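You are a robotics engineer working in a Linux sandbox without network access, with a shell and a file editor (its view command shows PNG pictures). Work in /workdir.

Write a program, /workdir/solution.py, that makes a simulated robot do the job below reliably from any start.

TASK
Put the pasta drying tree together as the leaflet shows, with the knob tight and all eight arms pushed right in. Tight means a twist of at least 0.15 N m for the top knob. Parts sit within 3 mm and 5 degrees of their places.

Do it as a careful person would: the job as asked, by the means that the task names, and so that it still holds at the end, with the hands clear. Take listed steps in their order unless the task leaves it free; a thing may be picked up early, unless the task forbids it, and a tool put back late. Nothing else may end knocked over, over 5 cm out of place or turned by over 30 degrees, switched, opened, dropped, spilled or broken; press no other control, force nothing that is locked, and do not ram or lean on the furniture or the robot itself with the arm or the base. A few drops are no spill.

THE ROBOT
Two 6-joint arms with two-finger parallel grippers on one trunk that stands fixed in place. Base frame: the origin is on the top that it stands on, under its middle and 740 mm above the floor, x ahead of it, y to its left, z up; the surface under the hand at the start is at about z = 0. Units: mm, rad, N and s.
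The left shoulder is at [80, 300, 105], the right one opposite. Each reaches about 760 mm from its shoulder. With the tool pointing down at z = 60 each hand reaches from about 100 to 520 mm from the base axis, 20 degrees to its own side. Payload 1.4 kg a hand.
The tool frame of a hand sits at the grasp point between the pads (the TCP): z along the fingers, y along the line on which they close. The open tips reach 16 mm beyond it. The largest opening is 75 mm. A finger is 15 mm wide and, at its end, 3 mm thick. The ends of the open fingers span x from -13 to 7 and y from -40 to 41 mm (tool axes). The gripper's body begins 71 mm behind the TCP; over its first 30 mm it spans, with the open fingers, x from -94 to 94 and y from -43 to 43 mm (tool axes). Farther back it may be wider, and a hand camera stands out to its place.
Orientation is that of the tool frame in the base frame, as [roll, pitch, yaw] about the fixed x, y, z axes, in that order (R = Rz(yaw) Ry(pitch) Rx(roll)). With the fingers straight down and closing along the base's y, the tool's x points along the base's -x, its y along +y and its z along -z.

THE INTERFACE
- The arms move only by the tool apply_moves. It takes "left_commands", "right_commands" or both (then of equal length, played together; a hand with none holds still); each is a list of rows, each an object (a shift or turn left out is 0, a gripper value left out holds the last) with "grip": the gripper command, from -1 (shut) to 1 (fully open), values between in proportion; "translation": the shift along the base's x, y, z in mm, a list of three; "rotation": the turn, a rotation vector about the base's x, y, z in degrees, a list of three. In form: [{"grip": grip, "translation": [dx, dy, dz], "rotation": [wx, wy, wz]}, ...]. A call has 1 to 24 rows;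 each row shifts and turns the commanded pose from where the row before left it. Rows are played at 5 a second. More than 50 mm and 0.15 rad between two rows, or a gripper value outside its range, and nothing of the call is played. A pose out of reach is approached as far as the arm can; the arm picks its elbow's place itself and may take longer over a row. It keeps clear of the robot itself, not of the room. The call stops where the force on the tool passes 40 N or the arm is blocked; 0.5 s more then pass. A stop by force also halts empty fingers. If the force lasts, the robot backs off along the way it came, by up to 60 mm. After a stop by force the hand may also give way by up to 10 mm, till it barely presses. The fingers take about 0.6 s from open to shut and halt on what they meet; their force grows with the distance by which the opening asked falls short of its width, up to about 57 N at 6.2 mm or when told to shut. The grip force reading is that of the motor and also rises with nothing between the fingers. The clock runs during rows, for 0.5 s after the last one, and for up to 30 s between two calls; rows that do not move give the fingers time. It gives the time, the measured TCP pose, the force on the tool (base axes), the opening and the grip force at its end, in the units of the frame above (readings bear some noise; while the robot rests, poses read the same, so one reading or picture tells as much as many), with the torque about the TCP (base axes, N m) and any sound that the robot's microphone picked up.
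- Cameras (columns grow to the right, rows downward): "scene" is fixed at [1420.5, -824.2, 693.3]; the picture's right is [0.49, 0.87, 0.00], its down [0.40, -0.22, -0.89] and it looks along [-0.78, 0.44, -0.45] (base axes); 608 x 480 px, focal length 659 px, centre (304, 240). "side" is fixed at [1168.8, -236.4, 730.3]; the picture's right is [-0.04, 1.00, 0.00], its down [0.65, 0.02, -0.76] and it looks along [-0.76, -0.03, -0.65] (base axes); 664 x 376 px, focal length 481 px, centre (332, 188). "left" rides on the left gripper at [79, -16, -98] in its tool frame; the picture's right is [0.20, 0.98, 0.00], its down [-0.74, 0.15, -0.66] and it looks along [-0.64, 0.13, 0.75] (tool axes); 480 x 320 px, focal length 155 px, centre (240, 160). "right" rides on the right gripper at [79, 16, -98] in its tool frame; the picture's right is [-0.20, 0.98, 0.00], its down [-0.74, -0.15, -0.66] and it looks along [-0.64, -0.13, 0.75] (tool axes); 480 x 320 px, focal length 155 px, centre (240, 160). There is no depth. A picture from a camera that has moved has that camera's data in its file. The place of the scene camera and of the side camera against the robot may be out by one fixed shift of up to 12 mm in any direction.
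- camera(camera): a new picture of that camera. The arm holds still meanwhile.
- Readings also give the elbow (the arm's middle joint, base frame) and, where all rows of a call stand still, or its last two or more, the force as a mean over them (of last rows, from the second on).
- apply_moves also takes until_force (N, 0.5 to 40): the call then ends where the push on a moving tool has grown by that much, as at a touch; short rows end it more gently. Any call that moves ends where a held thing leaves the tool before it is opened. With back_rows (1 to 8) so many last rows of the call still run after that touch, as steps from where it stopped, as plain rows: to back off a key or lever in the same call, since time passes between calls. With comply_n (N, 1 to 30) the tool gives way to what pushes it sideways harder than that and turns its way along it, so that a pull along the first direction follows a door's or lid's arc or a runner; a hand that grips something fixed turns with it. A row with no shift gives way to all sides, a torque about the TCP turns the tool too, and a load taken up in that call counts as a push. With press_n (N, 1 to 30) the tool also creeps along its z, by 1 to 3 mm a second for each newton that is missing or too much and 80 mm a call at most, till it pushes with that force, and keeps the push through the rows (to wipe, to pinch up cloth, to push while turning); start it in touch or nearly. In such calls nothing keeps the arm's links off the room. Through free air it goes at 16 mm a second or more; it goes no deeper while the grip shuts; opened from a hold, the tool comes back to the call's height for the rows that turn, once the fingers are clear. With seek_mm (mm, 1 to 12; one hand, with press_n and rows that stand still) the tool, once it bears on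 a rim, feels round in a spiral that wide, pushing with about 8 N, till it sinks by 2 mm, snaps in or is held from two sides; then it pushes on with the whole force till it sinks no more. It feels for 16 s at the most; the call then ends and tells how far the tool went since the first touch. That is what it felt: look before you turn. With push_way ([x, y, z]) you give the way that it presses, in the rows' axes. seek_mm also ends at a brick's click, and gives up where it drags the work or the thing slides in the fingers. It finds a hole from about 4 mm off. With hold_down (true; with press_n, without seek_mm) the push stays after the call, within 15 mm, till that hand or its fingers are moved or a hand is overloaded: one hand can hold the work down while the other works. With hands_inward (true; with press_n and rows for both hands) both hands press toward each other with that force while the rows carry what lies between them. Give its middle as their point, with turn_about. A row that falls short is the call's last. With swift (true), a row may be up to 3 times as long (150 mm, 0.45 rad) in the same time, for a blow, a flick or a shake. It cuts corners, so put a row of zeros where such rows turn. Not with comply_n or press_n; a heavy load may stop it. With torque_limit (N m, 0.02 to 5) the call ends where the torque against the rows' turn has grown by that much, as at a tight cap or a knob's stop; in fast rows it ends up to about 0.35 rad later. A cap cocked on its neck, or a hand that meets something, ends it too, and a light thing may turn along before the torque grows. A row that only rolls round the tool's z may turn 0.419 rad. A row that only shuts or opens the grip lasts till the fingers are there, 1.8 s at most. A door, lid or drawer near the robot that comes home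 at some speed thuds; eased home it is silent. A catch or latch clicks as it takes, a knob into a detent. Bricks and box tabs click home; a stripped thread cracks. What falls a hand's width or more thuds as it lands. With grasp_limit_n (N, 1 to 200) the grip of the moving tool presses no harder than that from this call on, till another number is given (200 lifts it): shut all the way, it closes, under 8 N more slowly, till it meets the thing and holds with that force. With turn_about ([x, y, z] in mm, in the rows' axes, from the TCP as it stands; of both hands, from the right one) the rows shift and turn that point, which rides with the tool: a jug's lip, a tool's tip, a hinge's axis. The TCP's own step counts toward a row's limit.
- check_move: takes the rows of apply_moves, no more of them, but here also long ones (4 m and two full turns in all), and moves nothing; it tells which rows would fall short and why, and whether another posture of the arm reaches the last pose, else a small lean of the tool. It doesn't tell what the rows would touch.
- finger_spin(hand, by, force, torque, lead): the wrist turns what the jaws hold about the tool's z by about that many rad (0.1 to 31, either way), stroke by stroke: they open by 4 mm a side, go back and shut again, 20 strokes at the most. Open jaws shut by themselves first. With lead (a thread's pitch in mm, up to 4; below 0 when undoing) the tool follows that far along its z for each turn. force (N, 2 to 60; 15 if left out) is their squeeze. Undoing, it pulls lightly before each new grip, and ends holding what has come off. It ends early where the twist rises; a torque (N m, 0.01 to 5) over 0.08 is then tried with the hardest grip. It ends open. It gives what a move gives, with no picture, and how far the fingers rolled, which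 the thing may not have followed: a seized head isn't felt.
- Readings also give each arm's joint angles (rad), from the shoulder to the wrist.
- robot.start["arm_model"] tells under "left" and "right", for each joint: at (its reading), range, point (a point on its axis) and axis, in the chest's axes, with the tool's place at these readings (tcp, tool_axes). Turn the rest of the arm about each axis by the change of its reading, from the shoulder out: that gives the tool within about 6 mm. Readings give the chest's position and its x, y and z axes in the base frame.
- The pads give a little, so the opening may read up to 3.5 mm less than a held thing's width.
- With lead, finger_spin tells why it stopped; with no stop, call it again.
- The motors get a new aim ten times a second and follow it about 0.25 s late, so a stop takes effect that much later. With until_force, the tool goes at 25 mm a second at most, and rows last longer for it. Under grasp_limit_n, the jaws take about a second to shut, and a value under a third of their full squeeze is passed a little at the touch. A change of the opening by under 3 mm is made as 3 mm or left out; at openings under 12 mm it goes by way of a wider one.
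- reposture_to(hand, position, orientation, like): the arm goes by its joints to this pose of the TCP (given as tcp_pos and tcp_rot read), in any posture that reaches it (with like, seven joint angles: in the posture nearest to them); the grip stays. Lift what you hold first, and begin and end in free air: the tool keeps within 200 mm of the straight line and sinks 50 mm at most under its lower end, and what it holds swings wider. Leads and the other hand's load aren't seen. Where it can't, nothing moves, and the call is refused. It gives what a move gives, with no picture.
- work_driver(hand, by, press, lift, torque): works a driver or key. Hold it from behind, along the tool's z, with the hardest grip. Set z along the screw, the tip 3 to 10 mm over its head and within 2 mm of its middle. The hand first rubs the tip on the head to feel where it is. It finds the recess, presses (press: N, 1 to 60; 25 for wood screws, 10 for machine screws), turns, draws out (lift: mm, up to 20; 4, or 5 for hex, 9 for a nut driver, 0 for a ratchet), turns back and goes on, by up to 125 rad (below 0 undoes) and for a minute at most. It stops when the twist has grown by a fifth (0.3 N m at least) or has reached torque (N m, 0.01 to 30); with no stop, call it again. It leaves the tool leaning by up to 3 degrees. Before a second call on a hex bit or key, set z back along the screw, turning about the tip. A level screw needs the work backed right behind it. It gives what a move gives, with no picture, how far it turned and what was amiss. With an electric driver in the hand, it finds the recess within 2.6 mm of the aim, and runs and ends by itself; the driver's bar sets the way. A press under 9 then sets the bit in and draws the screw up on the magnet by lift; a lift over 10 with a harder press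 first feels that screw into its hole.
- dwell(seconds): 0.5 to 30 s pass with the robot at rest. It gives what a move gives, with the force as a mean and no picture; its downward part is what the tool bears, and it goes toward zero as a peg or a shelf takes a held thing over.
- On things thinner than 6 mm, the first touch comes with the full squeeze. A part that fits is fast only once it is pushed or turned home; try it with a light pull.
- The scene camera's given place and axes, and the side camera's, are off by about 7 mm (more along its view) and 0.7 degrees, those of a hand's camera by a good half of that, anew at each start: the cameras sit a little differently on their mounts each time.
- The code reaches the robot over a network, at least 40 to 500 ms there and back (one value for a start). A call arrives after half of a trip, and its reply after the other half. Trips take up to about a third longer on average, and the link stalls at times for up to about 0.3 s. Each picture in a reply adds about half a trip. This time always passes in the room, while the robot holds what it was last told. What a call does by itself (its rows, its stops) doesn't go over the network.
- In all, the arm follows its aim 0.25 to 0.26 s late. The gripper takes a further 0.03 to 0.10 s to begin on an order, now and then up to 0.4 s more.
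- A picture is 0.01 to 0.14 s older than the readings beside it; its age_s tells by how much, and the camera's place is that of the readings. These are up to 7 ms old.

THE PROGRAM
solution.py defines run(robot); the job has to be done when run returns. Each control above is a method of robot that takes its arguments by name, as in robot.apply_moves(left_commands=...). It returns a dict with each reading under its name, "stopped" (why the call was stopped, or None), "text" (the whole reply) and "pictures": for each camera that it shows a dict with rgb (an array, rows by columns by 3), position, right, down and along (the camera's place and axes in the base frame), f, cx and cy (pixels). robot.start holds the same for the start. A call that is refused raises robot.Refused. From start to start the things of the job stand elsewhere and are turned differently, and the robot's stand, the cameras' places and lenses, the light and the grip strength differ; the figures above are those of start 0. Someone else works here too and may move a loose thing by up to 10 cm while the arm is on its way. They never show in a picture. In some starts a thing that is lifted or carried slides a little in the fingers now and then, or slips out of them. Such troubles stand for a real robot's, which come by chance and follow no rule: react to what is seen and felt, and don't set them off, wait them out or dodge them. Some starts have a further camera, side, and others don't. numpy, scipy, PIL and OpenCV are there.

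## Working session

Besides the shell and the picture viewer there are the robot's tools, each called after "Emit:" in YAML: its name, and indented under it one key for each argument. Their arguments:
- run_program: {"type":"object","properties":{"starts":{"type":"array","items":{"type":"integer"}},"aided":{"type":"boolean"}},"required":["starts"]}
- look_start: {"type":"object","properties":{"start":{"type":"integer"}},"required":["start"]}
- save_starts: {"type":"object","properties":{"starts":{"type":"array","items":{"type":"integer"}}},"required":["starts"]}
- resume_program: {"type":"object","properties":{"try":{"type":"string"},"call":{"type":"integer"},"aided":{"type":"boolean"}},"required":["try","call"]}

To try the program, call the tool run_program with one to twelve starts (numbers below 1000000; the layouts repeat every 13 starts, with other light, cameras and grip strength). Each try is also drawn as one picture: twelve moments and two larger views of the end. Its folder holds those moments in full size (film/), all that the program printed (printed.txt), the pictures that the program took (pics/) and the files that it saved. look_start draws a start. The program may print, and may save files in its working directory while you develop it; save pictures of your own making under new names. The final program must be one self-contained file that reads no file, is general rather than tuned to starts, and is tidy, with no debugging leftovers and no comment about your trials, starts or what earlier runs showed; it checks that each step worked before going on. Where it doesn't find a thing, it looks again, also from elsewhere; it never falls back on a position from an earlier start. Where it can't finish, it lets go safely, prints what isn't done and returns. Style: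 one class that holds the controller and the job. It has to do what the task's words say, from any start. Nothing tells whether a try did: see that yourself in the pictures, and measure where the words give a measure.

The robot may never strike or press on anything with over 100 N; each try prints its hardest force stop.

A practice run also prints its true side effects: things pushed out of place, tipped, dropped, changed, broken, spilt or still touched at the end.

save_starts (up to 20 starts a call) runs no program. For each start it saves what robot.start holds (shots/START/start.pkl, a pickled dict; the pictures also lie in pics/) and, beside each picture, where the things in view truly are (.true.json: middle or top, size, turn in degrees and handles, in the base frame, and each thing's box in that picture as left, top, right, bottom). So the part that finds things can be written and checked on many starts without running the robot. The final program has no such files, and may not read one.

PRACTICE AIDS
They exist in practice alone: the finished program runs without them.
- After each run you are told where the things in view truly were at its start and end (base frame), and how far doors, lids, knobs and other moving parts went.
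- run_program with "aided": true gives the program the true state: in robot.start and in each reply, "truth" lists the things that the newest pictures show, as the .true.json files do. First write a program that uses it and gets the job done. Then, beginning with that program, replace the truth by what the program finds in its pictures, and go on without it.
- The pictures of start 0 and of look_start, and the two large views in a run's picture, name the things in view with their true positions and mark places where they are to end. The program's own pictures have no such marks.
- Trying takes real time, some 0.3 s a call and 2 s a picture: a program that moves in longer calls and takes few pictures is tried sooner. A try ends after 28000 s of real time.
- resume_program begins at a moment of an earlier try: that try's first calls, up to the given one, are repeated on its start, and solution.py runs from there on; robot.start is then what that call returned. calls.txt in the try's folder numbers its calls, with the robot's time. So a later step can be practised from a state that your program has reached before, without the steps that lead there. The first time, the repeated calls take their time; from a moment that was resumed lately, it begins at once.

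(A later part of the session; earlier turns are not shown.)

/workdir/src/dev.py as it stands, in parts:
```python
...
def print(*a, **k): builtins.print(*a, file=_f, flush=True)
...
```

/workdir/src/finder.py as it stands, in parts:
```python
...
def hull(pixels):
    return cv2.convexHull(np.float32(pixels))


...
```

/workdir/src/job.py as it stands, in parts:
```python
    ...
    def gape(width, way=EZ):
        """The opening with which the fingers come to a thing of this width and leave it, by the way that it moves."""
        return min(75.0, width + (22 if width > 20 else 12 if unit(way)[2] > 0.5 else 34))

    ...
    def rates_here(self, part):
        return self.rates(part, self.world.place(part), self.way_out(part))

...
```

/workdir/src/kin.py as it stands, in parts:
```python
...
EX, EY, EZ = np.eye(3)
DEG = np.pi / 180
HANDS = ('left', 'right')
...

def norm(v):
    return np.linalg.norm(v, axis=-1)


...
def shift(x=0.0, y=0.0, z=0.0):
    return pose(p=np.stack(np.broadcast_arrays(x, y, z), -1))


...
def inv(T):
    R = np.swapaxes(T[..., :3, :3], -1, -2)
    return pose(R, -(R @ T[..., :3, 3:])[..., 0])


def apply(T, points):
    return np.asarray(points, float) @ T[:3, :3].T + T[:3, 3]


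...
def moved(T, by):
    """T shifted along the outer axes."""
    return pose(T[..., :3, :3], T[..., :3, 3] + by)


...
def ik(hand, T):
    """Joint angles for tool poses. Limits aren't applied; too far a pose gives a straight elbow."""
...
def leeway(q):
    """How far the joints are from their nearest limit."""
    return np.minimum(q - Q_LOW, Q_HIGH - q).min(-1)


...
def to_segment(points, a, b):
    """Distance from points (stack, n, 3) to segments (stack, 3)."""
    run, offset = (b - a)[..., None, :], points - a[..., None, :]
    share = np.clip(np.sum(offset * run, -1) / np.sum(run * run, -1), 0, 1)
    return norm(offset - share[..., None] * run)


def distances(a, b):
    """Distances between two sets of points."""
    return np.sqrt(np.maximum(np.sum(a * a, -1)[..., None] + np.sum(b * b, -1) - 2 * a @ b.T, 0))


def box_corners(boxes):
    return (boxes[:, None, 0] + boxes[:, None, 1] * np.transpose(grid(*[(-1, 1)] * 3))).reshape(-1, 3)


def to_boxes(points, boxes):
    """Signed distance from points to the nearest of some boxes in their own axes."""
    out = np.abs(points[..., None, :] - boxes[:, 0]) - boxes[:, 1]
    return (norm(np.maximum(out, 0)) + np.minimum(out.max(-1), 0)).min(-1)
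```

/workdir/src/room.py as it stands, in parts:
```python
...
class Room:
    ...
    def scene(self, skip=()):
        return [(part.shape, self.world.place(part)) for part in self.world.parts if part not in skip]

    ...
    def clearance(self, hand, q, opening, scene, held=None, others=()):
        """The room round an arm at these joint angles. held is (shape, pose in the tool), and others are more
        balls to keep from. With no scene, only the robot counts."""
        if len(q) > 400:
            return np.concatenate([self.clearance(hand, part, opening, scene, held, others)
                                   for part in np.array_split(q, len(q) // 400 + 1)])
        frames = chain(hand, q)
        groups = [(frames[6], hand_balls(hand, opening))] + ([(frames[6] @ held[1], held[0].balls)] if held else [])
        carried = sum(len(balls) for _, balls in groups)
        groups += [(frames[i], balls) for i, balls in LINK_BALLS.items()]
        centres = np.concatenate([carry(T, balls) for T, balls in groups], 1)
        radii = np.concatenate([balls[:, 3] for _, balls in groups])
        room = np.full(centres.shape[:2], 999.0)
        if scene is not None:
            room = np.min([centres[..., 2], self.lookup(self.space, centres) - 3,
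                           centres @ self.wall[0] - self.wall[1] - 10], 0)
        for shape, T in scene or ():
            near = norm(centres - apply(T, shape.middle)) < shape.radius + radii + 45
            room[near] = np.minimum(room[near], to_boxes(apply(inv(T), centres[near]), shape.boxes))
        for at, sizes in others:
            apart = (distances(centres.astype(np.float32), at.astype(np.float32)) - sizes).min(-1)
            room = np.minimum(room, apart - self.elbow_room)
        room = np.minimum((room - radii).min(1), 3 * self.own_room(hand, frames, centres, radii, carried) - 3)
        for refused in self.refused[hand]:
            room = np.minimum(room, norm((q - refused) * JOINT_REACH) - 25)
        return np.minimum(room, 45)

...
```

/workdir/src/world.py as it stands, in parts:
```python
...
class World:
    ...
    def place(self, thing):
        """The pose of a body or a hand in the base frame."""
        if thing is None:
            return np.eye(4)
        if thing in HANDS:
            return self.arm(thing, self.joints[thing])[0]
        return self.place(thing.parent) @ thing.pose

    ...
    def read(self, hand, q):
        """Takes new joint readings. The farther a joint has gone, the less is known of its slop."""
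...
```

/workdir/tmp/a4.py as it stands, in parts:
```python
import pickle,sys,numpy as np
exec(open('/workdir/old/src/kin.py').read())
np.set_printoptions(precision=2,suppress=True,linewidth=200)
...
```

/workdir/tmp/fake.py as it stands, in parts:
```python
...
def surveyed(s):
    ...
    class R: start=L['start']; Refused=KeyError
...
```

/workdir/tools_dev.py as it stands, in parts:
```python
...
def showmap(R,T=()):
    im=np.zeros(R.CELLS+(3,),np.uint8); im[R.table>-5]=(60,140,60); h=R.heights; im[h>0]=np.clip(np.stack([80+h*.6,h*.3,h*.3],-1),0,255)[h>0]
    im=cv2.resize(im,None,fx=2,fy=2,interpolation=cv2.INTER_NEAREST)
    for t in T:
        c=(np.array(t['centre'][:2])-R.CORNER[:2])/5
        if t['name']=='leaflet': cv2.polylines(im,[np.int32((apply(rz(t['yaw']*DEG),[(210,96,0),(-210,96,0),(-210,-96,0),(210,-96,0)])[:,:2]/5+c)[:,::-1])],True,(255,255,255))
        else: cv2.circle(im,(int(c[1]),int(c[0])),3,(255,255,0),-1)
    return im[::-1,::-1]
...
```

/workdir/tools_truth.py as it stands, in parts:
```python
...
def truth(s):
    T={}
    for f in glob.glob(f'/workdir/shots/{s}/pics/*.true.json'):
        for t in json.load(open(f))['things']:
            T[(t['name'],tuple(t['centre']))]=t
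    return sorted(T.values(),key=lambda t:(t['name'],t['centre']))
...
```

```bash
cd /workdir; python3 - <<'EOF'
s=open('src/kin.py').read()
s=s.replace("""def norm(v):
    return np.linalg.norm(v, axis=-1)
""","""def dot(a, b):
    return np.einsum('...i,...i', a, b)


def norm(v):
    return np.sqrt(dot(v, v))
""")
s=s.replace("""    share = np.clip(np.sum(offset * run, -1) / np.sum(run * run, -1), 0, 1)
    return norm(offset - share[..., None] * run)""","""    along, length = (offset @ np.swapaxes(run, -1, -2))[..., 0], dot(run, run)
    share = np.clip(along / length, 0, 1)
    return np.sqrt(np.abs(dot(offset, offset) - share * (2 * along - share * length)))""")
s=s.replace("""    return np.sqrt(np.maximum(np.sum(a * a, -1)[..., None] + np.sum(b * b, -1) - 2 * a @ b.T, 0))""","""    return np.sqrt(np.abs(dot(a, a)[..., None] + dot(b, b) - 2 * a @ b.T))""")
s=s.replace("""    out = np.abs(points[..., None, :] - boxes[:, 0]) - boxes[:, 1]
    return (norm(np.maximum(out, 0)) + np.minimum(out.max(-1), 0)).min(-1)""","""    nearest = np.inf
    for middle, half in boxes:
        x, y, z = (np.abs(points[..., i] - middle[i]) - half[i] for i in range(3))
        outside = np.sqrt(np.maximum(x, 0) ** 2 + np.maximum(y, 0) ** 2 + np.maximum(z, 0) ** 2)
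        nearest = np.minimum(nearest, outside + np.minimum(np.maximum(np.maximum(x, y), z), 0))
    return nearest""")
open('src/kin.py','w').write(s)
s=open('src/room.py').read()
old=s[s.index("        for shape, T in scene or ():"):s.index("        room = np.minimum((room - radii)")]
new="""        flat, sizes, least = centres.reshape(-1, 3), np.tile(radii, len(q)), room.reshape(-1)
        squares = dot(flat, flat)

        def within(middle, reach):
            return np.flatnonzero(squares - 2 * flat @ middle + middle @ middle < (sizes + reach + 45) ** 2)
        for shape, T in scene or ():
            near = within(apply(T, shape.middle), shape.radius)
            least[near] = np.minimum(least[near], to_boxes(apply(inv(T), flat[near]), shape.boxes))
        for at, extents in others:
            for some in np.array_split(np.arange(len(at)), len(at) // 24 + 1):
                middle = at[some].mean(0)
                near = within(middle, max(norm(at[some] - middle) + extents[some]) + self.elbow_room)
                apart = (distances(at[some], flat[near]) - extents[some, None]).min(0)
                least[near] = np.minimum(least[near], apart - self.elbow_room)
"""
s=s.replace(old,new)
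open('src/room.py','w').write(s)
EOF
cat > tmp/dbg3.py <<'EOF'
import sys; sys.argv=sys.argv[:1]
__name__='x'; exec(open('/workdir/tmp/fake.py').read())
ims=[]
for s,name in ((5,'post'),(25,'pale hub')):
    d=surveyed(s); W=d.world; p=W.part[name]
    im=showmap(d.room,truth(s))[::-1,::-1].copy()
    for b in W.parts:
        for box in b.shape.boxes:
            c=apply(W.place(b),box_corners(box[None]))[:,:2]; cv2.polylines(im,[np.int32(hull((c-d.room.CORNER[:2])[:,::-1]/5))],True,(255,200,100))
    ims.append(cv2.resize(im[::-1,::-1],None,fx=2,fy=2,interpolation=cv2.INTER_NEAREST))
    t=time.time(); r=d.rates_here(p); print(name,{h:(r[h][0].min(),np.isfinite(r[h][0]).sum()) for h in HANDS},time.time()-t)
    for h in HANDS:
        G=(p.shape.symmetries[:,None]@p.shape.grasps[0]).reshape(-1,4,4); T=W.place(p)@G; T=T[T[:,2,2]<0.6]
        st=np.array([T,T@shift(z=-58),moved(T,40*EZ)]); q=ik(h,st); ok=leeway(q).min(0)>5*DEG; print(h,len(T),'reach',ok.sum())
        if not ok.any(): continue
        q=q[:,ok]; R=d.room; o=d.gape(p.shape.grasps[1].max())
        f=lambda sc:np.min([R.clearance(h,x,o,sc) for x in q],0)
        print('  own',(f(None)>1.5).sum(),'map',(f([])>1.5).sum(),f([]).max(),'all',f(R.scene([p])).max(),[(b.name,round(f([(b.shape,W.place(b))]).max(),1)) for b in W.parts if b is not p and f([(b.shape,W.place(b))]).max()<f([]).max()-0.1])
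cv2.imwrite('tmp/m.png',np.hstack(ims)[...,::-1])
EOF
./py tmp/dbg3.py
```

```text
post {'left': (np.float64(inf), np.int64(0)), 'right': (np.float64(inf), np.int64(0))} 0.01920318603515625
left 2079 reach 38
  own 38 map 0 -36.33379903504439 all -36.33379903504439 []
right 2079 reach 253
  own 253 map 0 -11.408477783203125 all -11.408477783203125 []
pale hub {'left': (np.float64(inf), np.int64(0)), 'right': (np.float64(inf), np.int64(0))} 0.06603121757507324
left 7200 reach 0
right 7200 reach 1149
  own 1149 map 0 -2.6910619735717773 all -2.6910619735717773 []
```

View /workdir/tmp/m.png

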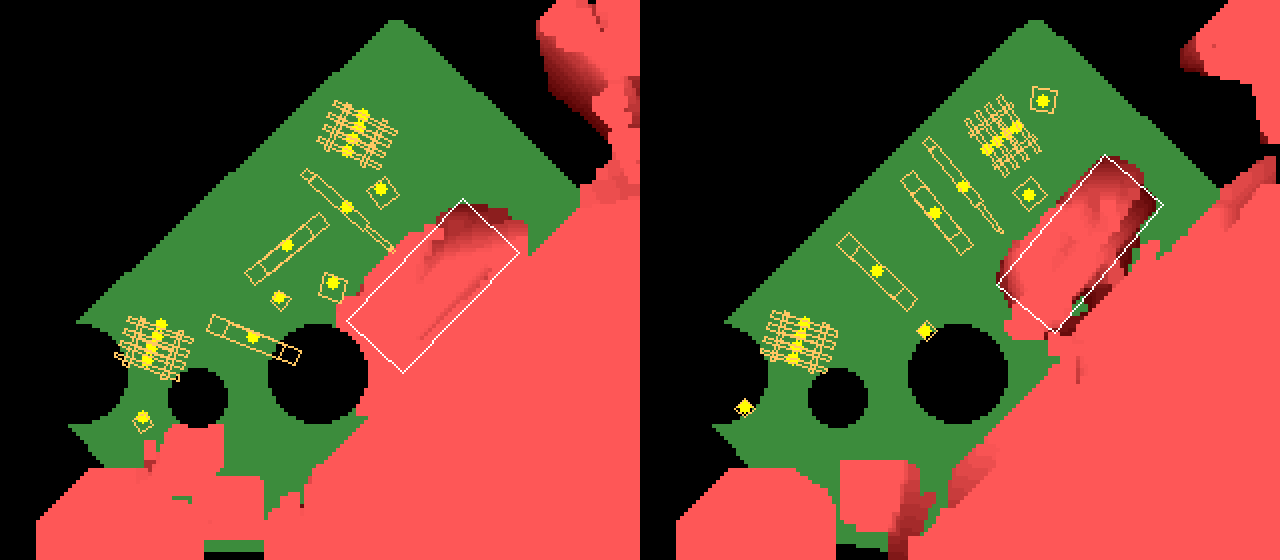

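```bash
cd /workdir && wc -l src/* && cat mk.sh
```

```text
   192 src/arms.py
   308 src/control.py
    84 src/dev.py
    99 src/finder.py
   308 src/job.py
   269 src/kin.py
   116 src/knob.py
   160 src/picture.py
   191 src/room.py
   260 src/shapes.py
   342 src/world.py
    18 src/x1.py
    21 src/x2.py
    36 src/x3.py
    14 src/x4.py
    37 src/x5.py
  2455 total
#!/bin/bash
# mk.sh dev [checkpoint] | final
cd /workdir/src; ALL="kin.py shapes.py picture.py finder.py world.py room.py control.py job.py knob.py arms.py"
if [ "$1" = final ]; then cat $ALL | grep -v ' #D$' > ../solution.py
else cat $ALL dev.py > ../solution.py; [ -n "$2" ] && echo "RESUME = '/workdir/runs/$2'" >> ../solution.py; fi
python3 -m py_compile ../solution.py
```

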